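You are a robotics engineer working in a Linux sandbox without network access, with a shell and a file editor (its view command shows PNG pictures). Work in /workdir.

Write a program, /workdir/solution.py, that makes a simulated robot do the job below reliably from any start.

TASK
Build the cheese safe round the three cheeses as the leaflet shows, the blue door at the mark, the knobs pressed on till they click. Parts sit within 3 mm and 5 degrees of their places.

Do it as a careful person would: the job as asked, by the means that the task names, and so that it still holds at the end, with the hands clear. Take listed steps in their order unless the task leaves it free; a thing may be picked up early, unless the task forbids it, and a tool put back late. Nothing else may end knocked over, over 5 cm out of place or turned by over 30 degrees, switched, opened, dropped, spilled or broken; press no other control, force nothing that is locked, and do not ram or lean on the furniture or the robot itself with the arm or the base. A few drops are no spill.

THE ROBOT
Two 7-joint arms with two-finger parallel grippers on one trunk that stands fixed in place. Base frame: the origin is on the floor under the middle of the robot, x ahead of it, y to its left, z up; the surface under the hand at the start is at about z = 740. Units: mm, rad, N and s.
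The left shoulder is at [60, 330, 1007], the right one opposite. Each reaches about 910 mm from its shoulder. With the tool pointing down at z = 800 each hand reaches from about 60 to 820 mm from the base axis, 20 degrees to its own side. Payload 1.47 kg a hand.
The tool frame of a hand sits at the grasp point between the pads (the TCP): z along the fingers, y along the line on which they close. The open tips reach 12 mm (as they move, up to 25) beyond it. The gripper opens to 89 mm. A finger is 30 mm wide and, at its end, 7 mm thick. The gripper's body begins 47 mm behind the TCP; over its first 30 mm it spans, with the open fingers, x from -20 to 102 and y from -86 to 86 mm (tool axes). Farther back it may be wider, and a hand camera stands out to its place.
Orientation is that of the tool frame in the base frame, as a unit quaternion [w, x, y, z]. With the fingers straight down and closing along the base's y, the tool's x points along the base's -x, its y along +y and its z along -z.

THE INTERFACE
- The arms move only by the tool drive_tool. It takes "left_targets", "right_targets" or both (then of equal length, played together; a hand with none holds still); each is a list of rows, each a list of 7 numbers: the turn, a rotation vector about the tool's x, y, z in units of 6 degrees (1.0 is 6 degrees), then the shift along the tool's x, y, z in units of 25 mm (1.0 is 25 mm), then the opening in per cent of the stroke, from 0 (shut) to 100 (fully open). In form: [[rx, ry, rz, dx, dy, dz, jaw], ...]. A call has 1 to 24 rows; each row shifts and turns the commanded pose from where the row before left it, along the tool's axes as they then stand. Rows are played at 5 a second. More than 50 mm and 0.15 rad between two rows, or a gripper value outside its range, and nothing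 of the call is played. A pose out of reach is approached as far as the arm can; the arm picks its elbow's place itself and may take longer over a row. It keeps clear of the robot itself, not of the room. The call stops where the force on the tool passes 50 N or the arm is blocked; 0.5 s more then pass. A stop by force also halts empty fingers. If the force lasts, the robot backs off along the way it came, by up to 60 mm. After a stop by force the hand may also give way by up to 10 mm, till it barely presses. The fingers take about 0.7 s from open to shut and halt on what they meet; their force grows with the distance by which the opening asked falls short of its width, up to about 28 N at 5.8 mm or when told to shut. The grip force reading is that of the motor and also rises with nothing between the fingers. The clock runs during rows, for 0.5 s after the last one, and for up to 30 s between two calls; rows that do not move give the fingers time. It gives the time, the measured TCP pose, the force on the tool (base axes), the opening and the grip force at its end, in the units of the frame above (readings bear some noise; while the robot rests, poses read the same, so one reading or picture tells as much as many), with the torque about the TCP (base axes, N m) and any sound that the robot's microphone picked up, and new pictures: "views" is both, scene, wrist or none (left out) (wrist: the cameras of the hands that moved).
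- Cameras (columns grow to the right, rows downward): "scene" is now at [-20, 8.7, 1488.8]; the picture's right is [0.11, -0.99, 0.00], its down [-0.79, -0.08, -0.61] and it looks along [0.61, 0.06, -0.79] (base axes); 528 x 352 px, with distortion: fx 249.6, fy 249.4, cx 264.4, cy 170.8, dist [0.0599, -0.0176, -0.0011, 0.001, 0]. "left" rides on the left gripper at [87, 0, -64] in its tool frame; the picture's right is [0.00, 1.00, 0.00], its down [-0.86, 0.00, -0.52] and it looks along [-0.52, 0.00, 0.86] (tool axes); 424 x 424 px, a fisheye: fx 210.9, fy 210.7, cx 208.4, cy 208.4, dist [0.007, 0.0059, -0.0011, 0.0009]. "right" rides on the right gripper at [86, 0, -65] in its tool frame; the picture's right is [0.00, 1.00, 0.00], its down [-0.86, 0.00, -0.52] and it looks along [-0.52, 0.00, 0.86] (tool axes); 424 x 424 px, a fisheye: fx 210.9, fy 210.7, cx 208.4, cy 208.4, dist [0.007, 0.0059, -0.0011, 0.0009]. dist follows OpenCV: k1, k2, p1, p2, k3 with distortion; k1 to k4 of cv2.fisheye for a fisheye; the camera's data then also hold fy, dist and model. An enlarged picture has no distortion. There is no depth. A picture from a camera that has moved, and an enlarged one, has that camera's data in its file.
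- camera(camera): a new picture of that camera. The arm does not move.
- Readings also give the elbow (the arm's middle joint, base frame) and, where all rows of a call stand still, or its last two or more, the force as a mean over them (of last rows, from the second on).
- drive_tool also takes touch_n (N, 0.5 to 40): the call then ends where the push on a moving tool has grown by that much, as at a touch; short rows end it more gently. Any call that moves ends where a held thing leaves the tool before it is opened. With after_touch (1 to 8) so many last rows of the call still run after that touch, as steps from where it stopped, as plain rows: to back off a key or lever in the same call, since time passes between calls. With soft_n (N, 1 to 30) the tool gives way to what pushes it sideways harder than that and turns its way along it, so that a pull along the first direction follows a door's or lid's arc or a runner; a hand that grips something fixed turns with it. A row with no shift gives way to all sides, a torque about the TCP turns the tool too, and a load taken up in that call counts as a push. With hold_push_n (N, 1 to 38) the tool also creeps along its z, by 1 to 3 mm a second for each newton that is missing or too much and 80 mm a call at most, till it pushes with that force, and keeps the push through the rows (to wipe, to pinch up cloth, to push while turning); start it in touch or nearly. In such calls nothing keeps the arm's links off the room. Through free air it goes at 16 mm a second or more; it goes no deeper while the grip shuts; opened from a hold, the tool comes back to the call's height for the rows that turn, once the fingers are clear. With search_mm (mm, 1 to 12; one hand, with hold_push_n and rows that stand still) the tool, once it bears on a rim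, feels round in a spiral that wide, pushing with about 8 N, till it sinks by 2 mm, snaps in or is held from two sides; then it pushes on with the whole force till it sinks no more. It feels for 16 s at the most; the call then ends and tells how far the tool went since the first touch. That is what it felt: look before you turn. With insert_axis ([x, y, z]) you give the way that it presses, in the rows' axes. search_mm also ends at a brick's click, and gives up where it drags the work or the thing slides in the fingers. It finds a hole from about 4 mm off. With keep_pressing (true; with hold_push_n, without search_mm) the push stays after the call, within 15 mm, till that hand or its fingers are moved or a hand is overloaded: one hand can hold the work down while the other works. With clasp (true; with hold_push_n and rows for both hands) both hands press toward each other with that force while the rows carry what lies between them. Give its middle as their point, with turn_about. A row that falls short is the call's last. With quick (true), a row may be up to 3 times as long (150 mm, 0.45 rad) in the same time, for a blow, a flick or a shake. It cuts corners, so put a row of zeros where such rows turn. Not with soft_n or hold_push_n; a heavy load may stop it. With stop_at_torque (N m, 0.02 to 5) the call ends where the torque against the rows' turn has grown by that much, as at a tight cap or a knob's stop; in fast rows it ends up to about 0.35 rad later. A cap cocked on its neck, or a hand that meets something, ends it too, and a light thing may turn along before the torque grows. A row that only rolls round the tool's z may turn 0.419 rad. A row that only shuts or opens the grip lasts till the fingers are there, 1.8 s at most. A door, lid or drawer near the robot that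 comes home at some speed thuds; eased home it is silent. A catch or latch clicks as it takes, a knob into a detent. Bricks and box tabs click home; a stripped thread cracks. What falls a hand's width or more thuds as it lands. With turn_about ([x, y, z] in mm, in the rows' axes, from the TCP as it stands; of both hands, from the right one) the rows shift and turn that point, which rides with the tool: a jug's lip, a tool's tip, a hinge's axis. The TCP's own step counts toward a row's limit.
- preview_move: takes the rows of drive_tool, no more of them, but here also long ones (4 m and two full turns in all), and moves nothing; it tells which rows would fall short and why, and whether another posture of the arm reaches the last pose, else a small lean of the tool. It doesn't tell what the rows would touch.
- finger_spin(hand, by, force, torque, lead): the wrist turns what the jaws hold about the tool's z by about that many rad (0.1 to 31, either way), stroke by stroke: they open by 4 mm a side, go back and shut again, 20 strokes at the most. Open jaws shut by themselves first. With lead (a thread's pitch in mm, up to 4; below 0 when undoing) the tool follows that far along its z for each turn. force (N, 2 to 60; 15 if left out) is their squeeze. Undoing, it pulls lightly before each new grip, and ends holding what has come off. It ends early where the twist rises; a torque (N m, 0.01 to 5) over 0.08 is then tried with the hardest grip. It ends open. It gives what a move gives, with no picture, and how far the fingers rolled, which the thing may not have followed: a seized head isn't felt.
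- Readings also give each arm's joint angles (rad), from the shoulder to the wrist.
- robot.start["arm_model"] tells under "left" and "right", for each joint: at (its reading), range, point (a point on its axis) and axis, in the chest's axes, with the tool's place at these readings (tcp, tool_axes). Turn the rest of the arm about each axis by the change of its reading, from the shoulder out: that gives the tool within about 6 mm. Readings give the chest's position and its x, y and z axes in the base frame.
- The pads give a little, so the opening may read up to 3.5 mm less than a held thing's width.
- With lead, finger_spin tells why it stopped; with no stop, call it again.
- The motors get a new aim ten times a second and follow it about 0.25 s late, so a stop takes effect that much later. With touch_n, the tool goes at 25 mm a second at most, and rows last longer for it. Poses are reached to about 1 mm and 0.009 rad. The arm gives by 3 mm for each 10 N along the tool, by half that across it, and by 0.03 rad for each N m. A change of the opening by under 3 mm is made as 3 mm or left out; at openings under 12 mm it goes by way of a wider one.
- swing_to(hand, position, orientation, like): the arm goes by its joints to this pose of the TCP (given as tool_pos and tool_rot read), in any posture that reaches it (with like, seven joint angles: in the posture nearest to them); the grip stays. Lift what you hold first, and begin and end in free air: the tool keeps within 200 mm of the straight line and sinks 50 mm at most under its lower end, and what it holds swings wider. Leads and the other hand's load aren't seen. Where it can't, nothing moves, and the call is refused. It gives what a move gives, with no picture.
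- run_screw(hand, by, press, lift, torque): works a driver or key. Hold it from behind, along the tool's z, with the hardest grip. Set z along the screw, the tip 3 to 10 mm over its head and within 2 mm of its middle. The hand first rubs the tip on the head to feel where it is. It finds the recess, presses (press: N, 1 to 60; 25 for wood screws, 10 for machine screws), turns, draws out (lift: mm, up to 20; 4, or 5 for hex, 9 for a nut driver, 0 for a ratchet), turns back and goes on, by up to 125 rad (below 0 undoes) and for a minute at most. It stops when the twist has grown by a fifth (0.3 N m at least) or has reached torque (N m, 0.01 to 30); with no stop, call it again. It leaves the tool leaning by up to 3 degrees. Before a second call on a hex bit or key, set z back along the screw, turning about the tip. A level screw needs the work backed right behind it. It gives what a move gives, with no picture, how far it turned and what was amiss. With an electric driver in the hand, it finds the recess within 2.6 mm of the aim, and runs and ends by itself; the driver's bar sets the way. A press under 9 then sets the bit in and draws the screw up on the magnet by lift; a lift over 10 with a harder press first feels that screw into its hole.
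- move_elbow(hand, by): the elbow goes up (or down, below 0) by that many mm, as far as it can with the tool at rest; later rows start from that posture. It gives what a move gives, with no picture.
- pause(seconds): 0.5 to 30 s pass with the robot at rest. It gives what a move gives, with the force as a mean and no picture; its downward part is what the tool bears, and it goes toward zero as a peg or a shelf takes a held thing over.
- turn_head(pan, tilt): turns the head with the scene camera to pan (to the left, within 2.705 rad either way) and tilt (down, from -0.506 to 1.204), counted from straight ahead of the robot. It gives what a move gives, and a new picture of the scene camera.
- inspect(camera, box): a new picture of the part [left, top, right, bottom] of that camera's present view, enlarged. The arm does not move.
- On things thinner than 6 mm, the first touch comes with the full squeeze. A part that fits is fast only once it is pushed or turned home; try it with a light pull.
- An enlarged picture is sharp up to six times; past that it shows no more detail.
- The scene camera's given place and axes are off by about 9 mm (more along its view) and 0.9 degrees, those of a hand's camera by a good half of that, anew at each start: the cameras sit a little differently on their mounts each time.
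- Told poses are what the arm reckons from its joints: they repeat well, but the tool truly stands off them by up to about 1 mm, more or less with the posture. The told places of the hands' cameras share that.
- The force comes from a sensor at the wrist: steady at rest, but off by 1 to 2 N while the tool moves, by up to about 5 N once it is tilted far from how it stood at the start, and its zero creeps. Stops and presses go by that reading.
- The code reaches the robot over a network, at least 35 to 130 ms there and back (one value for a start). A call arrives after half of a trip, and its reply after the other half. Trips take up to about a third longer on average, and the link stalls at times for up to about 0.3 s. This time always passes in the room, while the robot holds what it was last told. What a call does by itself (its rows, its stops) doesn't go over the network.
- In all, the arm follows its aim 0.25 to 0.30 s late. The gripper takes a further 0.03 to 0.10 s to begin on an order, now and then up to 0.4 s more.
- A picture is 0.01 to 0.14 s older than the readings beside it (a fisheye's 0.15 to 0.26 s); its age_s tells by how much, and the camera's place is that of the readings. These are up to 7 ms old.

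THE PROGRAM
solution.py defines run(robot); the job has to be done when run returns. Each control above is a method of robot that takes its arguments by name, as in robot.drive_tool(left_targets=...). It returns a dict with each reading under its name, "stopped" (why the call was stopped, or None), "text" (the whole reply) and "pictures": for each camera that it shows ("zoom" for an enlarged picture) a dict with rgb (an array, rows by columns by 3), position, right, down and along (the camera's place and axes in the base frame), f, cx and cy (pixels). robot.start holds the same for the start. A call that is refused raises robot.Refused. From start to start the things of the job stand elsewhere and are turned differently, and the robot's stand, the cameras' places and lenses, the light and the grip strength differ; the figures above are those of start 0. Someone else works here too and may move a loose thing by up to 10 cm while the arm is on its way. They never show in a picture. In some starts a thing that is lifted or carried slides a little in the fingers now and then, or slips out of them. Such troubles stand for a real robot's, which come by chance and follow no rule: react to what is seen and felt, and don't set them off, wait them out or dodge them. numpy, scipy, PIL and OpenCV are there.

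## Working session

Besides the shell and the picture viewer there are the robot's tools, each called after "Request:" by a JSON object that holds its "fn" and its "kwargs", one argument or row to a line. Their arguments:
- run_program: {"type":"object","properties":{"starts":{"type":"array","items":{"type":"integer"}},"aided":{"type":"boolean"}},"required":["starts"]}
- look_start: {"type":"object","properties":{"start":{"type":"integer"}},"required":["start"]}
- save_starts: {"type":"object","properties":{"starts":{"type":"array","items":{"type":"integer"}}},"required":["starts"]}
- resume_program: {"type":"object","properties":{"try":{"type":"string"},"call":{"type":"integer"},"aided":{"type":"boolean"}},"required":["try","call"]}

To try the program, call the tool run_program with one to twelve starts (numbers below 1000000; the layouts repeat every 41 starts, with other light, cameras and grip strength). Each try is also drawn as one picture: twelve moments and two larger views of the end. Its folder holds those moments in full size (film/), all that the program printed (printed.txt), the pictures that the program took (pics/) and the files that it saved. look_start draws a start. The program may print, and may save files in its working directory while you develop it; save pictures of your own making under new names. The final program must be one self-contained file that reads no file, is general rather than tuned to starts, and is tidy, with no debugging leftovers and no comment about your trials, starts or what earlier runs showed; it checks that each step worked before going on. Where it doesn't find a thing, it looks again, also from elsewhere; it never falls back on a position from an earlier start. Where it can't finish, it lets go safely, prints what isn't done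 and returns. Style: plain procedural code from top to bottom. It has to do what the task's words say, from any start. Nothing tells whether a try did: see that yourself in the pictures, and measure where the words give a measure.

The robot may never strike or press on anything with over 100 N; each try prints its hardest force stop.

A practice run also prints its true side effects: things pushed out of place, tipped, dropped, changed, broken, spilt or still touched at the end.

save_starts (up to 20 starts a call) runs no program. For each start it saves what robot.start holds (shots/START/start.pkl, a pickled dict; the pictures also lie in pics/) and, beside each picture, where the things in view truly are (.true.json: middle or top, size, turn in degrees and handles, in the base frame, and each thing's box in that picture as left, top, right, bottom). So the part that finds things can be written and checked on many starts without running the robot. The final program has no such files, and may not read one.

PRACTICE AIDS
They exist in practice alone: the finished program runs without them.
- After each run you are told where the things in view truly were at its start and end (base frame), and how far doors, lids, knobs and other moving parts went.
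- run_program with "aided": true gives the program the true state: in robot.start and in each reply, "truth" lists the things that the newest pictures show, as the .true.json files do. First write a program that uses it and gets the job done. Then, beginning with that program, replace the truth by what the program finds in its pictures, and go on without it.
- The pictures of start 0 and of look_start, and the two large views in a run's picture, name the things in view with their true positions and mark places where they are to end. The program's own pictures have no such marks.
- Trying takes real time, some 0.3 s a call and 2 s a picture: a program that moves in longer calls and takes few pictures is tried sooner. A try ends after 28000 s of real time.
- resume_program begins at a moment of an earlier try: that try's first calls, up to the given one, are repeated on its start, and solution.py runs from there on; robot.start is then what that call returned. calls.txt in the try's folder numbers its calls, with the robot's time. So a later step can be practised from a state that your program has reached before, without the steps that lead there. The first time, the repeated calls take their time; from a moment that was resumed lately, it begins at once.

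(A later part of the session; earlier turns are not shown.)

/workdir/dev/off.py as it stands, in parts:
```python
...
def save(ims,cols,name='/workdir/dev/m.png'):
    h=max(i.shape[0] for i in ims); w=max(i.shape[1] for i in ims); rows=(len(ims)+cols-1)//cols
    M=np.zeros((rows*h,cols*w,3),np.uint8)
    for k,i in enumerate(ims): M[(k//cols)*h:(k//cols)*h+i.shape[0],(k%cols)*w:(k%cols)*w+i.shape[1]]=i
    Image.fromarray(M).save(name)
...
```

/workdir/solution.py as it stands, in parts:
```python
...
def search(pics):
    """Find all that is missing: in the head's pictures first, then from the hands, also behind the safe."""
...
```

```bash
cd /workdir && sed -n 495,585p runs/056_start122/printed.txt | cut -c1-200
```

```text
  [529] hand#315 door slid [ 0.02 -0.77 -0.65 -0.01 -0.28  0.41] merit 0.96 
  [531] fit#316 roof d[ 0.33 -0.62  0.28 -0.01  0.   -0.18] share 0.77 at [530.16  41.88 900.28] 179.6
  [531] fit#317 roof d[ 0.33 -0.63  0.28 -0.01  0.   -0.18] share 0.77 at [530.16  41.89 900.28] 179.6
  [531] fit#318 roof d[-0.    1.34  0.29 -0.01  0.01  0.02] share 0.72 at [530.15  40.54 900.29] 179.6
  [531] fit#319 roof d[ 0.42 -3.06  0.27 -0.01 -0.   -0.21] share 0.45 at [530.08  33.32 900.27] 179.6
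  [531] fit#320 roof d[-0.    0.    0.27 -0.01 -0.   -0.  ] share 0.47 at [530.08  33.31 900.27] 179.6
  [531] fit#321 roof d[ 0.26  0.    0.27 -0.01 -0.   -0.21] share 1.00 at [530.23  52.26 900.27] 179.6
  [531] fit#322 roof d[ 0.    0.    0.27 -0.   -0.   -0.  ] share 1.00 at [530.23  52.26 900.27] 179.6
  [531] fit#323 roof d[-10.66  -0.66   0.29  -0.01   0.    -0.18] share 0.72 at [530.15  41.88 900.29] 179.6
  [531] fit#324 roof d[-0.01  1.34  0.28 -0.01  0.01  0.02] share 0.72 at [530.15  40.53 900.28] 179.6
  [531] fit#325 roof d[-10.62 -10.22   0.29  -0.01   0.01  -0.17] share 0.62 at [530.14  40.44 900.29] 179.6
  [531] fit#326 roof d[-0.01 -0.09  0.28 -0.01  0.01  0.01] share 0.71 at [530.15  40.53 900.28] 179.6
  [531] fit#327 roof d[-10.64   1.51   0.22  -0.01   0.    -0.33] share 0.72 at [530.12  50.71 900.22] 179.5
  [531] fit#328 roof d[-0.09  0.38  0.28 -0.01  0.01  0.15] share 0.97 at [530.21  50.33 900.28] 179.6
  [531] fit#329 roof d[ 9.91  1.14  0.03 -0.   -0.    0.81] share 0.42 at [531.58  40.15 900.03] -179.4
  [531] fit#330 roof d[ 1.42 -0.41  0.28 -0.01  0.01 -0.97] share 0.71 at [530.15  40.55 900.28] 179.6
  [531] fit#331 roof d[ 8.19 -8.17 -0.04  0.    0.    2.98] share 0.22 at [533.33  38.46 899.96] -177.2
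  [531] fit#332 roof d[ 3.07 -2.24  0.28 -0.01  0.01 -3.12] share 0.72 at [530.16  40.55 900.28] 179.7
  [531] fit#333 roof d[11.27  1.95  0.26 -0.    0.   -0.15] share 0.97 at [530.21  50.35 900.26] 179.7
  [531] fit#334 roof d[ 0.    0.01  0.28 -0.01  0.01 -0.03] share 0.97 at [530.21  50.34 900.28] 179.6
  [534] settle t=886.4 ['left'] ->  pos [ 522.6  136.  1088.6] F [-0.2  0.5 -0.2] w 52.0 g 25.9 miss [-0.1  -0.06  0.22] rot [ 0.22  0.04 -0.22]
  [540] hand#335 door slid [-0.1  -0.35  0.1  -0.02  0.07 -0.07] merit 0.96 
  [540] dip t=891.2 ['left', 5.0] -> False pos [ 521.6  136.  1087. ] F [-0.3  0.5  0.9] w 52.0 g 25.9 
  [542] settle t=899.1 ['left'] ->  pos [ 523.6  134.9 1089. ] F [-0.3  0.8 -0.1] w 52.0 g 25.5 miss [ 0.22 -0.31 -0.19] rot [ 0.2  -0.08 -0.18]
  [548] hand#336 door slid [-0.26  0.18  0.32  0.02 -0.06 -0.16] merit 0.94 
  [548] dip t=903.8 ['left', 5.0] -> False pos [ 523.7  135.  1088.1] F [-0.3  1.   0.1] w 52.0 g 26.0 
  [554] settle t=915.2 ['left'] ->  pos [ 523.7  135.4 1089.7] F [-0.4  0.8 -0.2] w 52.0 g 26.1 miss [ 0.42 -0.26 -0.38] rot [-0.36 -0.01  0.4 ]
  [561] hand#337 door slid [ 0.34 -0.12  0.04 -0.02  0.07 -0.04] merit 0.97 
  [561] dip t=921.0 ['left', 5.0] -> False pos [ 524.   135.9 1088. ] F [-0.3  0.7  0. ] w 52.0 g 25.8 
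  [563] settle t=929.4 ['left'] ->  pos [ 523.6  135.  1089.9] F [-0.5  0.8  0. ] w 52.0 g 26.0 miss [ 0.28 -0.11 -0.74] rot [ 0.29 -0.05  0.03]
  [569] hand#338 door slid [-0.08  0.12 -0.06 -0.04 -0.07  0.07] merit 0.95 
  [569] dip t=934.0 ['left', 5.0] -> False pos [ 523.7  135.1 1089. ] F [-0.4  0.9 -0.1] w 52.0 g 26.3 
  [571] settle t=942.3 ['left'] ->  pos [ 523.6  136.1 1089.2] F [-0.2  0.8  0. ] w 52.0 g 25.9 miss [0.35 0.04 0.06] rot [-0.36  0.02 -0.13]
  [577] hand#339 door slid [-0.15  0.23 -0.41  0.16  0.02  0.01] merit 0.95 
  [577] dip t=946.9 ['left', 5.0] -> False pos [ 523.4  136.2 1088.1] F [-0.2  1.   0. ] w 52.0 g 26.3 
  [579] settle t=955.0 ['left'] ->  pos [ 524.4  136.4 1088.7] F [-0.3  0.8 -0.1] w 52.0 g 25.5 miss [0.31 0.26 0.25] rot [ 0.23  0.09 -0.01]
  [585] hand#340 door slid [ 0.04 -0.32  0.1  -0.13 -0.02  0.01] merit 0.98 
  [585] dip t=959.6 ['left', 5.0] -> False pos [ 523.8  136.3 1087.7] F [-0.2  0.7 -0.1] w 52.0 g 25.1 
!! [585] t=959.6 TROUBLE ('the first corner does not find its groove',) in thread < put_door < install < persist < persist < build
Mishap: the first corner does not find its groove.
  [588] hand#341 door slid [ 0.05 -0.02  0.16 -0.04  0.04  0.02] merit 0.95 
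  [590] fit#342 roof d[ 0.43 -0.42  0.15 -0.   -0.   -0.01] share 0.42 at [529.81  52.68 900.15] 179.6
  [590] fit#343 roof d[ 0.42 -8.74  0.13 -0.    0.01  0.05] share 0.95 at [529.87  61.   900.13] 179.6
  [590] fit#344 roof d[-0.    0.    0.14 -0.    0.01 -0.  ] share 0.95 at [529.87  61.   900.14] 179.6
  [590] fit#345 roof d[ 0.5  -0.68  0.17 -0.01  0.    0.01] share 1.00 at [529.73  41.94 900.17] 179.6
  [590] fit#346 roof d[ 0.   -0.    0.16 -0.01  0.    0.  ] share 1.00 at [529.73  41.94 900.16] 179.6
  [590] fit#347 roof d[ 0.35 -0.    0.15 -0.   -0.   -0.  ] share 0.94 at [529.88  63.26 900.15] 179.6
  [590] fit#348 roof d[ 0.   -0.    0.15 -0.   -0.   -0.  ] share 0.94 at [529.88  63.26 900.15] 179.6
  [590] fit#349 roof d[-8.92  8.79 -0.   -0.    0.   -1.24] share 0.40 at [528.09  43.41 900.  ] 178.4
  [590] fit#350 roof d[-1.69  1.42  0.17 -0.01  0.    1.25] share 1.00 at [529.73  41.94 900.17] 179.6
  [590] fit#351 roof d[ 8.13 -0.79  0.01 -0.    0.   -0.  ] share 0.60 at [511.11  42.1  900.01] 179.6
  [590] fit#352 roof d[-0.61  0.02  0.02 -0.    0.   -0.03] share 0.61 at [511.72  42.08 900.02] 179.6
  [590] fit#353 roof d[-10.66   2.18   0.13  -0.     0.01   0.04] share 0.94 at [529.87  61.   900.13] 179.6
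  [590] fit#354 roof d[ 0.   -0.    0.13 -0.    0.01  0.01] share 0.95 at [529.87  61.   900.13] 179.6
  [590] fit#355 roof d[ 9.32  8.77  0.07 -0.   -0.    1.6 ] share 0.36 at [531.85  43.55 900.07] -178.8
  [590] fit#356 roof d[ 2.16  1.56  0.16 -0.01  0.01 -1.58] share 1.00 at [529.73  41.94 900.16] 179.6
  [590] fit#357 roof d[ 1.48 -0.62  0.06 -0.   -0.    0.04] share 0.49 at [539.75  41.89 900.06] 179.6
  [590] fit#358 roof d[ 1.13 -0.    0.02 -0.   -0.   -0.01] share 0.50 at [538.62  41.9  900.02] 179.6
  [590] fit#359 roof d[11.34  2.33  0.13 -0.    0.01  0.06] share 0.97 at [529.87  61.   900.13] 179.7
  [590] fit#360 roof d[ 0.    0.    0.13 -0.    0.01 -0.02] share 0.95 at [529.87  61.   900.13] 179.6
  [594] settle t=980.7 ['left'] ->  pos [ 521.8  126.5 1088.4] F [0.1 0.8 0. ] w 52.0 g 25.2 miss [-0.38  0.23  0.57] rot [ 0.16 -0.06  0.4 ]
  [599] dip t=985.1 ['left', 5.0] -> True pos [ 521.7  126.7 1083.2] F [-0.3  0.7 -0.1] w 52.0 g 25.9 
  [603] settle t=988.6 ['left'] ->  pos [ 520.2  126.5 1082.8] F [ 0.2  0.8 -0.1] w 52.0 g 25.7 miss [-0.28  0.    0.63] rot [ 0.33  0.03 -0.15]
  [608] dip t=993.0 ['left', 5.0] -> True pos [ 520.9  126.4 1078.5] F [0.3 0.8 0.1] w 52.0 g 25.8 
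  mouth [ -0.09  -0.65 130.    -0.     0.    -0.06] half 73.12
  [611] settle t=995.8 ['left'] ->  pos [ 523.2  124.4 1078.6] F [-0.4  1.   0.1] w 52.0 g 26.0 miss [ 0.53 -0.16  0.44] rot [-0.4  -0.06 -0.12]
  [616] dip t=1000.2 ['left', 5.0] -> True pos [ 522.9  124.8 1073.4] F [-0.3  0.8  0.2] w 52.0 g 26.1 
  [618] settle t=1002.2 ['left'] ->  pos [ 520.5  125.7 1072.6] F [1.1 1.6 0. ] w 52.0 g 25.9 miss [-0.08  0.06  0.7 ] rot [0.   0.14 0.25]
  [623] dip t=1006.6 ['left', 5.0] -> True pos [ 520.6  125.6 1068.4] F [1.2 2.  0.8] w 52.0 g 26.1 
  [626] lower t=1016.0 ['left', 12.0] -> 0.07 pos [528.7 125.  944.2] F [-0.4  1.2  1.3] w 52.0 g 25.5 
  [627] set_jaw t=1017.1 ['left', 70.0] ->  pos [528.7 125.  944.2] F [-0.4  1.   0.6] w 70.1 g 0.1 
  [629] set_jaw t=1019.8 ['left', 0.0] ->  pos [527.9 125.1 980.3] F [-0.5  0.9  0.1] w 0.0 g 20.2 
  [630] drive_tool t=1021.9 stopped=stopped in row 6 (left hand): the force on the tool changed by as much as was asked; the commanded pose now lies on the row's line, as far along as th []
  [630] pushed: lowest 934.3 F [-0.3  1.1  0.9] tilt 16
  [632] set_jaw t=1024.3 ['left', 70.0] ->  pos [528.  124.8 982.2] F [-0.5  0.8  0.5] w 70.1 g 0.1 
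  [634] fit#361 door d[-0.38  0.1   0.    0.    0.    0.01] share 0.98 at [529.55 121.87 770.  ] 179.8
== 22: call 634 t=1025.4 real 1973 q [-0.39  0.08  0.72]
base 528.8,41.3,179.8 | post rack 525.6,387.9,-84.1 | panel rack 735.6,240.7,-109.9 | leaflet 894.0,66.0,-95.0 | cheese 2 528.7,9.8,-0.2 | cheese 1 565.3,72.7,-0.2 | cheese 3 492.5,72.9,-45.2 | post 1
........................................................................................................................................................................................................
........................................................................................................................................................................................................
........................................................................................................................................................................................................
== end 1034.5 real 1983 fitted 16 troubles [(585, 'the first corner does not find its groove')]
```

```bash
cd /workdir && python - <<'E'
from PIL import Image
ims=[Image.open(f'runs/056_start122/fit{n}.jpg') for n in (316,321,345,343)]
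print([i.size for i in ims])
w=sum(i.size[0] for i in ims[:2]); h=ims[0].size[1]
m=Image.new('RGB',(w,2*h))
for k,i in enumerate(ims): m.paste(i,((k%2)*ims[0].size[0],(k//2)*h))
m.thumbnail((1200,1200)); m.save('dev/m.png')
E
cat dev/off.py; sed -n 436,544p solution.py
```

```text
[(636, 636), (636, 636), (636, 636), (636, 636)]
# offline loader
import sys, pickle, json, time, glob
from PIL import Image
for f in sorted(glob.glob('/workdir/src/[a-y]_*.py')): exec(compile(open(f).read(),f,'exec'))
np.set_printoptions(precision=2,suppress=True,linewidth=200)
for c in('scene','left','right'): mount[c]=np.zeros(6)
def loadpic(path):
    d=json.load(open(path+'.json')); d['rgb']=np.array(Image.open(path+'.png').convert('RGB')); return d
def truth(s): return json.load(open(f'/workdir/shots/{s}/pics/000_scene.true.json'))['things']
def draw(pic,items,k=2):
    im=cv2.resize(np.asarray(pic['rgb']),None,fx=k,fy=k,interpolation=cv2.INTER_CUBIC)
    for kind,pose,edges in items:
        pts,_=outline(pic,kind,pose,EDGES.get(kind) if edges is None else edges,[])
        if len(pts):
            for u in project(pic,eye_of(pic),apply(pose,pts)): cv2.circle(im,tuple(np.rint(((u+.5)*k-.5)*16).astype(int).tolist()),14,(255,0,255),-1,cv2.LINE_AA,4)
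    return im
def save(ims,cols,name='/workdir/dev/m.png'):
    h=max(i.shape[0] for i in ims); w=max(i.shape[1] for i in ims); rows=(len(ims)+cols-1)//cols
    M=np.zeros((rows*h,cols*w,3),np.uint8)
    for k,i in enumerate(ims): M[(k//cols)*h:(k//cols)*h+i.shape[0],(k%cols)*w:(k%cols)*w+i.shape[1]]=i
    Image.fromarray(M).save(name)
def replay(path):
    slim,kind,pose,span,slack,edges,others,pivot,m=pickle.load(open(path,'rb')); mount.update(m)
    pics=[dict(p,soft=cv2.GaussianBlur(np.asarray(p["rgb"], np.float32), (0, 0), 0.7)) for p in slim]
    return pics,kind,pose,span,slack,edges,others,pivot
def misses(pic,kind,pose,edges=None,others=(),lit=False,reach=4):
    pts,ways=outline(pic,kind,pose,EDGES.get(kind) if edges is None else edges,list(others))
    pts,pix,nor=edge_matches(pic,pose,pts,ways,reach,lit)
    s=np.linalg.norm(sensitivity(pic,pose,pts,nor)[:,:3],axis=1)
    return pts,((pix-project(pic,eye_of(pic),apply(pose,pts)))*nor).sum(1)/s
def outline(pic, kind, pose, edges, others):
    """Visible points along the edges of a shape, in its own axes, each with its edge's direction."""
    if edges is not None:
        return points_along(pic, pose, edges, others + [(pose, solid) for solid in SOLIDS[kind]])
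    rim = np.vstack([circle(0, 0, radius, z, 48) for radius, z in ROUND[kind]])
    rim = rim[cv2.convexHull(project(pic, eye_of(pic), apply(pose, rim)).astype(np.float32), returnPoints=False)[:, 0]]
    level = apply(inv(pose), eye_of(pic)[:3, 3])[2]
    end = [] if 0 < level < ROUND[kind][-1][1] else hoop(0, 0, *ROUND[kind][0 if level <= 0 else -1], 32)
    return points_along(pic, pose, list(zip(rim, np.roll(rim, 1, 0))) + end, others)


def points_along(pic, pose, edges, solids):
    eye, edges = eye_of(pic), np.array(edges, float)
    lengths = np.linalg.norm(edges[:, 1] - edges[:, 0], axis=1)
    counts = np.clip(lengths / 1.2, 1, 10 + lengths / 8).astype(int)
    which = np.repeat(np.arange(len(edges)), counts)
    share = np.concatenate([(np.arange(count) + 1.0) / (count + 1) for count in counts])
    way = (edges[:, 1] - edges[:, 0])[which]
    points = edges[which, 0] + share[:, None] * way
    world = apply(pose, points)
    seen = in_picture(pic, project(pic, eye, world), 4) & ~hidden(world, eye, solids + pic["hidden_by"])
    return points[seen], (way / lengths[which, None])[seen]


def edge_profiles(pic, pose, points, ways, reach, lit=False):
    """Pixels and normals of edge points, and the contrast at each half pixel along the normals.
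    With `lit`, an edge counts in full only if its left side is the lighter one."""
    eye = eye_of(pic)
    pixels = project(pic, eye, apply(pose, points))
    along = project(pic, eye, apply(pose, points + 0.1 * ways)) - pixels
    along /= np.linalg.norm(along, axis=1, keepdims=True) + 1e-12
    normals = along[:, ::-1] * [1, -1]
    line = pixels[:, None] + np.arange(-2 * reach - 1, 2 * reach + 2)[None, :, None] * normals[:, None] / 2
    tone = sum(sample(pic["soft"], line + side * along[:, None]) for side in (-1.5, 0, 1.5)) / 360
    step = tone[:, 2:] - tone[:, :-2]
    return pixels, normals, np.linalg.norm(step, axis=2) * np.where(lit & (step[..., 0] < 0), 0.03, 1.0)


def sensitivity(pic, pose, points, normals):
    """How far each edge point moves across its edge, in pixels, per mm or degree of the shape."""
    eye = eye_of(pic)
    pixels = project(pic, eye, apply(pose, points))
    return np.stack([((project(pic, eye, apply(pose @ twist(step), points)) - pixels) * normals).sum(1) / 0.01
                     for step in 0.01 * np.eye(6)], 1)


def edge_matches(pic, pose, points, ways, reach, lit):
    """Edge points with the pixel and normal of the edge found next to each."""
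    pixels, normals, contrast = edge_profiles(pic, pose, points, ways, reach, lit)
    peak = (contrast[:, 1:-1] >= contrast[:, :-2]) & (contrast[:, 1:-1] > contrast[:, 2:])
    nearness = np.exp(-(np.arange(1 - 2 * reach, 2 * reach) / (1.5 * reach)) ** 2)
    strength = contrast[:, 1:-1] * peak
    index, rows = (np.sqrt(strength) * nearness).argmax(1), np.arange(len(points))
    before, middle, after = (contrast[rows, index + shift] for shift in range(3))
    offset = (index + 1 - 2 * reach + 0.5 * (before - after) / np.minimum(before - 2 * middle + after, -1e-6)) / 2
    good = strength[rows, index] > 0.025
    return points[good], (pixels + offset[:, None] * normals)[good], normals[good]


def fit(pics, kind, pose, span, slack=None, edges=None, others=(), pivot=np.eye(4)):
    """Lay a shape's edges on the pictures. It is searched within `span` (a twist about `pivot`), then eased
    in within `slack`. Gives the pose and the share of its visible edges that was found."""
    lit = edges is None and kind in LIT
    edges = EDGES.get(kind) if edges is None else edges
    span = np.array(span, float)
    free = np.flatnonzero(span)
    slack = span if slack is None else np.array(slack, float)

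    def views(at):
        shapes = [(pic, *outline(pic, kind, at @ inv(pivot), edges, list(others))) for pic in pics]
        return [(pic, apply(inv(pivot), points), ways @ pivot[:3, :3]) for pic, points, ways in shapes if len(points)]

    pose = pose @ pivot
    for scale, steps in ((1.0, 21), (0.2, 11)):
        tries = np.zeros((steps ** len(free), 6))
        tries[:, free] = list(itertools.product(*[np.linspace(-scale, scale, steps) * span[i] for i in free]))
        score, toll = np.zeros(len(tries)), 0.015 * ((tries[:, free] / span[free]) ** 2).sum(1)
        for pic, points, ways in views(pose):
            moves = sensitivity(pic, pose, points, edge_profiles(pic, pose, points, ways, 1)[1])
            far = np.abs(moves) @ span * scale
            reach = int(min(far.max(), 150)) + 3
            contrast = edge_profiles(pic, pose, points, ways, reach, lit)[2]
            width = max(0.7, np.median(far) / (steps - 1))
            contrast = cv2.dilate(contrast / (contrast + 0.1), np.ones((1, 2 * int(width) + 1), np.uint8))
            contrast = cv2.GaussianBlur(contrast, (0, 0), width, sigmaY=0.01)
            for row, move in zip(contrast, moves):
                score += row[np.clip(np.rint(2 * (tries @ move + reach)).astype(int), 0, len(row) - 1)] - toll
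        pose = pose @ twist(tries[score.argmax()])
    start, share = pose, 0.0
    for reach in (4, 3, 2, 2):
        rows, misses, total = [np.zeros((0, 6))], [np.zeros(0)], 0
        for pic, points, ways in views(pose):
            total += len(points)
            points, pixels, normals = edge_matches(pic, pose, points, ways, reach, lit)
            rows.append(sensitivity(pic, pose, points, normals))
            misses.append(((pixels - project(pic, eye_of(pic), apply(pose, points))) * normals).sum(1))
        allowed = np.clip(0.5 * np.linalg.norm(np.vstack(rows)[:, :3], axis=1), 1.0, 2.0)
        rows, misses = np.vstack(rows) * slack, np.concatenate(misses)
        if len(misses) < 12:
            return pose @ inv(pivot), 0.0
        moved, step = untwist(inv(start) @ pose) / np.maximum(slack, 1e-3) * (slack > 0), np.zeros(6)
        for _ in range(6):
            weights = 1 / (1 + ((misses - rows @ step) / (0.2 * reach)) ** 2) ** 2
            step = np.linalg.solve((rows.T * weights) @ rows + np.eye(6), (rows.T * weights) @ misses - moved)
        pose = pose @ twist(step * slack)
        share = np.count_nonzero(np.abs(misses - rows @ step) < allowed) / total
    return pose @ inv(pivot), share
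```

View /workdir/dev/m.png

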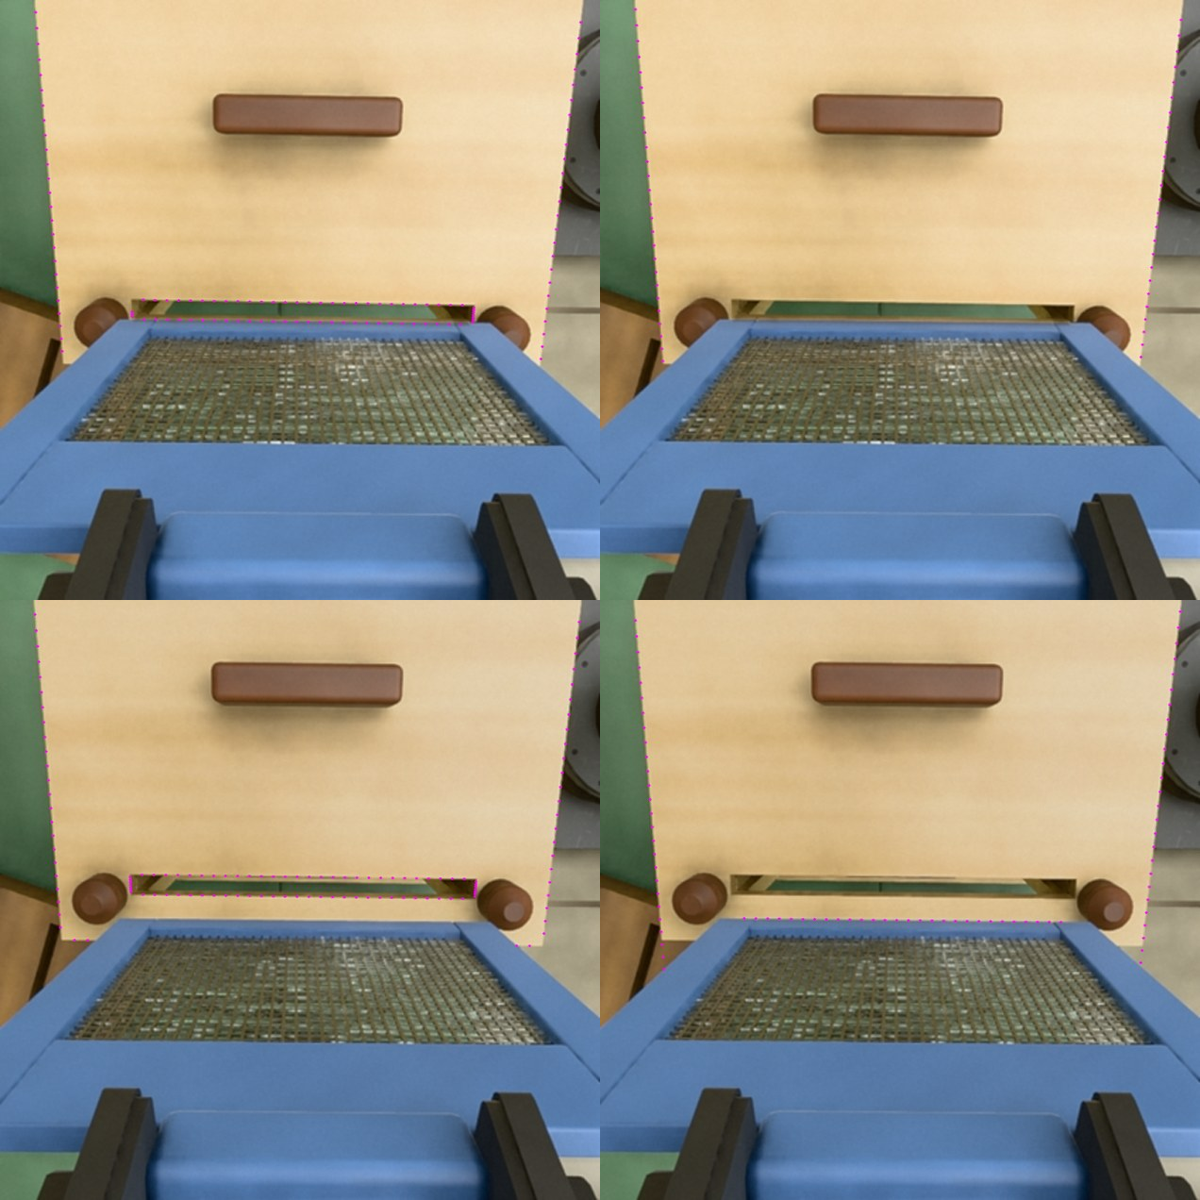

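```bash
cd /workdir && cat > dev/t50.py <<'E'
exec(open('/workdir/dev/off.py').read())
import re
cases=[]
for f in sorted(glob.glob('/workdir/runs/049_*/printed.txt')+glob.glob('/workdir/runs/050_*/printed.txt')+glob.glob('/workdir/runs/056_*/printed.txt')):
    d=f[:-11]; lines=open(f).read().split('\n')
    for i,l in enumerate(lines[:-1]):
        if re.search(r'hand#\d+ door slid',l) and re.search(r'fit#\d+ roof',lines[i+1]):
            fits=[]
            j=i+1
            while j<len(lines) and re.search(r'fit#\d+ roof',lines[j]):
                m=re.search(r'fit#(\d+) roof d\[(.*?)\] share (\S+) at \[(.*?)\]',lines[j]); fits.append((int(m.group(1)),float(m.group(3)),np.array(m.group(4).split(),float),np.array(m.group(2).split(),float))); j+=1
            w=[re.search(r' w (\S+)',x) for x in lines[j:j+3]]; w=[x.group(1) for x in w if x]
            home=fits[0][2]
            wrong=[(s,np.linalg.norm((p-home)[:2])) for n,s,p,_ in fits if np.linalg.norm((p-home)[:2])>3]
            print(d[-13:],'n',len(fits),'first',fits[0][0],fits[0][1],fits[0][3][:2],'w',w[:1],'best wrong',max(wrong) if wrong else None)
            cases.append((d,fits[0][0],w[0] if w else None))
pickle.dump(cases,open('/workdir/dev/doorcases.pkl','wb'))
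E
python dev/t50.py; grep -n -A12 "^HANDLING" solution.py; sed -n 1155,1181p solution.py; sed -n 1255,1263p solution.py; sed -n 1462,1469p solution.py; grep -n '"door"' solution.py | head -30
```

```text
/049_start37/ n 19 first 325 0.84 [-0.72  1.48] w ['51.9'] best wrong (0.66, np.float64(13.300184209250634))
/049_start40/ n 3 first 386 0.93 [ 0.69 -1.25] w ['52.1'] best wrong None
/049_start50/ n 3 first 447 0.93 [ 1.09 -0.68] w ['52.1'] best wrong None
/050_start63/ n 3 first 306 1.0 [1.37 1.36] w ['51.9'] best wrong None
/050_start75/ n 19 first 592 0.8 [-3.46  0.65] w ['52.0'] best wrong (0.67, np.float64(13.980003576537472))
/050_start81/ n 3 first 348 1.0 [-1.65  0.94] w ['51.9'] best wrong None
/050_start91/ n 19 first 341 0.78 [1.58 0.1 ] w ['51.9'] best wrong (0.61, np.float64(13.350632943797086))
056_start116/ n 19 first 426 0.73 [-1.38 -0.29] w ['52.2'] best wrong (0.65, np.float64(15.31005225334002))
056_start119/ n 19 first 437 0.65 [-2.47  0.34] w ['52.1'] best wrong (0.47, np.float64(13.54009231873993))
056_start122/ n 19 first 316 0.77 [ 0.33 -0.62] w ['52.0'] best wrong (1.0, np.float64(10.38023602814502))
056_start122/ n 19 first 342 0.42 [ 0.43 -0.42] w ['52.0'] best wrong (1.0, np.float64(10.740297947450063))
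1201:HANDLING = {"cheese": (50, 68, 48, 25, 80), "post": (24, 42, 79, 30, 46), "panel": (6, 22, 52, 32, 160),
1202-            "roof": (14, 40, 40, 20, 32), "knob": (19, 42, 40, KNOB_LIFT, 40), "door": (14, 32, 48, 32, 168)}
1203-LIGHT_GRIP = {"knob": 17.0}   # the opening asked for; fingers that are told to shut would flick a sliding knob away
1204-SAME_TURNS = {"cheese": range(0, 360, 15), "knob": range(0, 360, 6), "panel": (0, 180), "door": (0, 180),
1205-              "post": (0,), "roof": (0,)}
1206-
1207-# Grasps as (cost, tool pose). Deep ones come cheapest, since a thing may slide in the fingers.
1208-GRIPS = {
1209-    "cheese": [(abs(tilt) / 8, pinch(6, 50, 0, tilt)) for tilt in (0, 12, -12, 24)],
1210-    "post": [(abs(tilt) / 6 + (46 - depth) / 3, pinch(POST_TOP - depth - abs(tilt) / 4, 24, yaw, tilt))
1211-             for depth in (46, 36, 24) for yaw in (0, 90, 180, 270) for tilt in (0, 12, -12, 24, -24)],
1212-    "panel": [(abs(tilt) / 5 + x / 15 + (38 - depth) / 4, pinch(PANEL_TOP - depth, 6, 0, tilt, x))
1213-              for depth in (38, 30, 20)
        raise Trouble("the %s is not seen in the fingers" % kind_of(name))
    load[hand] = name, starts[0]


def edge_on(hand):
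    """Whether the hand holds a sheet by its faces, so that its camera sees only the edge, which tells little."""
    name, held = load[hand]
    return kind_of(name) in ("panel", "door") and not by_ends(name, inv(held))


def between_pads(held):
    """The pose of a sheet in the tool's axes, laid flat into the middle of the jaws."""
    pose = twist([0, 0, 0, *np.degrees(np.cross(held[:3, 1], [0, held[1, 1], 0]))]) @ held
    return frame(y=-pose[1, 3]) @ pose


def measure_load(hand):
    """See how the held thing lies in the fingers now."""
    name, held = load[hand]
    pic = look(hand, corners_of(carried(), 12))
    if edge_on(hand):
        load[hand] = name, fit_load(hand, pic, between_pads(held), [0, 2, 0, 0, 0, 0], [0.5, 1, 0, 0.5, 0, 0.7])[0]
    else:
        search_load(hand, pic, [2, 1, 2, 0.5, 2, 0.7])
    link["hanging"] = force(hand)[2]


def by_ends(kind, grasp):
    return kind == "door" and abs(grasp[0, 1]) > 0.7


def handling(kind, grasp):
    """A door that stands too far off to be taken by its faces is taken by the ends of its block, with wider jaws."""
    return (2 * HALF_BLOCK, 70, 36) + HANDLING[kind][3:] if by_ends(kind, grasp) else HANDLING[kind]


def hover(hand, pose, height):
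    goal = within_reach(hand, raised(pose, height), 4.0)
    if hand not in load or load[hand][0] not in KNOBS:
        travel(hand, goal)
    elif drive(hand, low_way(hand, goal), 36.0):
        raise Trouble("the %s hand was stopped on its way" % hand)


173:          "panel rack": {name: frame(0, y, 6) for name, y in zip(PANELS + ["door"], SLOTS)}}
181:    "door": [box(-HALF_PANEL, HALF_PANEL, -3, 3, 0, DOOR_FRAME),
198:    "door": rectangle(0, 0, HALF_PANEL, 3, DOOR_FRAME) + cuboid(SOLIDS["door"][0])[8:],
206:              "door": cuboid(SOLIDS["door"][0])}
241:    "door": [("blue", 1.0, np.vstack([lattice(np.linspace(-68, 68, 7), [0], [140]),
1162:    return kind_of(name) in ("panel", "door") and not by_ends(name, inv(held))
1202:            "roof": (14, 40, 40, 20, 32), "knob": (19, 42, 40, KNOB_LIFT, 40), "door": (14, 32, 48, 32, 168)}
1204:SAME_TURNS = {"cheese": range(0, 360, 15), "knob": range(0, 360, 6), "panel": (0, 180), "door": (0, 180),
1218:    "door": [(abs(tilt) / 6 + (36 - depth) / 2, pinch(DOOR_TOP - depth, 14, 0, tilt))
1248:    "door": [frame(0, -80, BASE_TOP)],
1251:         "knob": ("right", "left"), "door": ("left",)}
1256:    return kind == "door" and abs(grasp[0, 1]) > 0.7
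1292:    return best_hold(hand, kind, goal, grasp, HANDLING[kind][4], all_but(*names, *["roof"] * (kind == "door")))
1397:    for kind in ("post", "panel", "roof", "knob", "door"):
1976:    persist(install, ["door"], put_door, PLACES["door"][0])
1996:        left = [name for name in CHEESES + POSTS + PANELS + ["roof"] + KNOBS + ["door"] if name not in fitted]
```

```bash
cd /workdir && python - <<'E'
from PIL import Image
L=[('049_start37',325),('050_start75',592),('050_start91',341),('056_start116',426),('056_start119',437),('050_start63',306)]
m=Image.new('RGB',(3*480,2*480))
for k,(d,n) in enumerate(L):
    m.paste(Image.open(f'runs/{d}/fit{n:03d}.jpg').resize((480,480),Image.LANCZOS),((k%3)*480,(k//3)*480))
m.save('dev/m.png')
E
sed -n 1089,1106p solution.py; sed -n 1216,1224p solution.py; sed -n 176,208p solution.py
```

```text
def recognise(pic, name):
    """Measure a thing close to where it is thought to be. Gives its pose, or None."""
    kind, others = kind_of(name), all_but(name) + carried()
    if kind in ROUND:
        return recognise_round(pic, name, others)
    if name == "roof" and name in fallen:
        return recognise_fallen_roof(pic, others)
    if kind == "post" and name not in seat:
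        return recognise_fallen_post(pic, name, others)
    if seat.get(name) in RACKED:
        return recognise_racked(pic, name, others)
    if kind in HELD_EDGES:
        pose, share = fit([pic], kind, things[name], [3, 3, 0, 0, 0, 3], edges=HELD_EDGES[kind], others=others)
    else:
        pose, share = fit_large([pic], name)
    return pose if share > 0.55 + 0.2 * (apart(pose, things[name]) > 8) else None


    "knob": [(abs(tilt) / 6 + x / 2, pinch(2.5, 19, 0, tilt, x))
             for tilt, x in ((0, 0), (12, 0), (-12, 0), (24, 0), (-24, 0), (36, 0), (-12, 9), (-22, 10))],
    "door": [(abs(tilt) / 6 + (36 - depth) / 2, pinch(DOOR_TOP - depth, 14, 0, tilt))
             for depth in (36, 29) for tilt in (0, 8, -8, 16, 24)]
    + [(16 + abs(tilt) / 8, pinch(DOOR_FRAME + 1.5, 2 * HALF_BLOCK, 90, tilt)) for tilt in (0, 8, 16, 24, -8, -16)],
}

# Grasps for a toppled thing whose top leans toward +x. The first can right it; the others only move it.
LYING_GRIPS = {
    "base": [box(-105, 105, -105, 105, 0, BASE_TOP)],
    "cheese": [box(-25, 25, -10, 10, 0, CHEESE_TOP), box(-10, 10, -25, 25, 0, CHEESE_TOP),
               box(-19, 19, -19, 19, 0, CHEESE_TOP)],
    "post": [box(-12, 12, -12, 12, 0, POST_TOP), box(-8, 0, -8, 0, POST_TOP, PIN_TOP), box(-7, 7, -7, 7, -TENON, 0)],
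    "panel": [box(-HALF_PANEL, HALF_PANEL, -3, 3, 0, PANEL_TOP)],
    "door": [box(-HALF_PANEL, HALF_PANEL, -3, 3, 0, DOOR_FRAME),
             box(-HALF_BLOCK, HALF_BLOCK, -7, 7, DOOR_FRAME, DOOR_TOP)],
    "roof": [box(-105, 105, -105, 105, 0, ROOF_TOP), box(-35, 35, -7, 7, ROOF_TOP, HANDLE_TOP)],
    "knob": [box(-9, 9, -9, 9, 0, KNOB_TOP)],
    "post rack": [box(-120, 120, -30, 30, 0, 24)],
    "panel rack": [box(-85.9, 85.9, -79.8, 79.8, 0, 28)],
    "leaflet": [box(-215, 215, 0, 130, 0, 100), box(-215, 215, 20, 130, 100, 200), box(-215, 215, 40, 130, 200, 310)],
}

EDGES = {
    "base": rectangle(0, 0, 105, 105, BASE_TOP) + hole(rectangle(0, -96.3, 34.9, 5.8, BASE_TOP))
    + hole([edge for x, y, _ in CORNERS for edge in rectangle(x, y, 7.4, 7.4, BASE_TOP)]),
    "post": [apply(frame(yaw=turn), edge) for turn in (0, 90, 180, 270)
             for edge in polygon([(12, 3.6), (12, 12), (3.6, 12)], POST_TOP)[:2]],
    "post rack": cuboid(SOLIDS["post rack"][0]),
    "panel rack": cuboid(SOLIDS["panel rack"][0]) + [edge for y in SLOTS for edge in rectangle(0, y, 74, 3.5, 28)],
    "panel": rectangle(0, 0, HALF_PANEL, 3, PANEL_TOP),
    "door": rectangle(0, 0, HALF_PANEL, 3, DOOR_FRAME) + cuboid(SOLIDS["door"][0])[8:],
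    "roof": rectangle(0, 0, 105, 105, ROOF_TOP) + rectangle(0, 0, 105, 105, 0)
    + hole(rectangle(0, -80, 73.6, 4.3, ROOF_TOP))
    + hole([edge for x, y, _ in CORNERS for edge in hoop(1.05 * x, 1.05 * y, 4.6, ROOF_TOP, 12)]),
}

GROOVE = polygon([(12, -3.6), (7, -3.6), (7, 3.6), (12, 3.6)], POST_TOP)[:3]
HELD_EDGES = {"post": prism(POST_OUTLINE, 0, POST_TOP), "panel": cuboid(SOLIDS["panel"][0]),
              "door": cuboid(SOLIDS["door"][0])}
WHOLE_POST = HELD_EDGES["post"] + cuboid(SOLIDS["post"][1])[8:] + cuboid(SOLIDS["post"][2])
LIT = ("base", "post", "panel", "roof")
```

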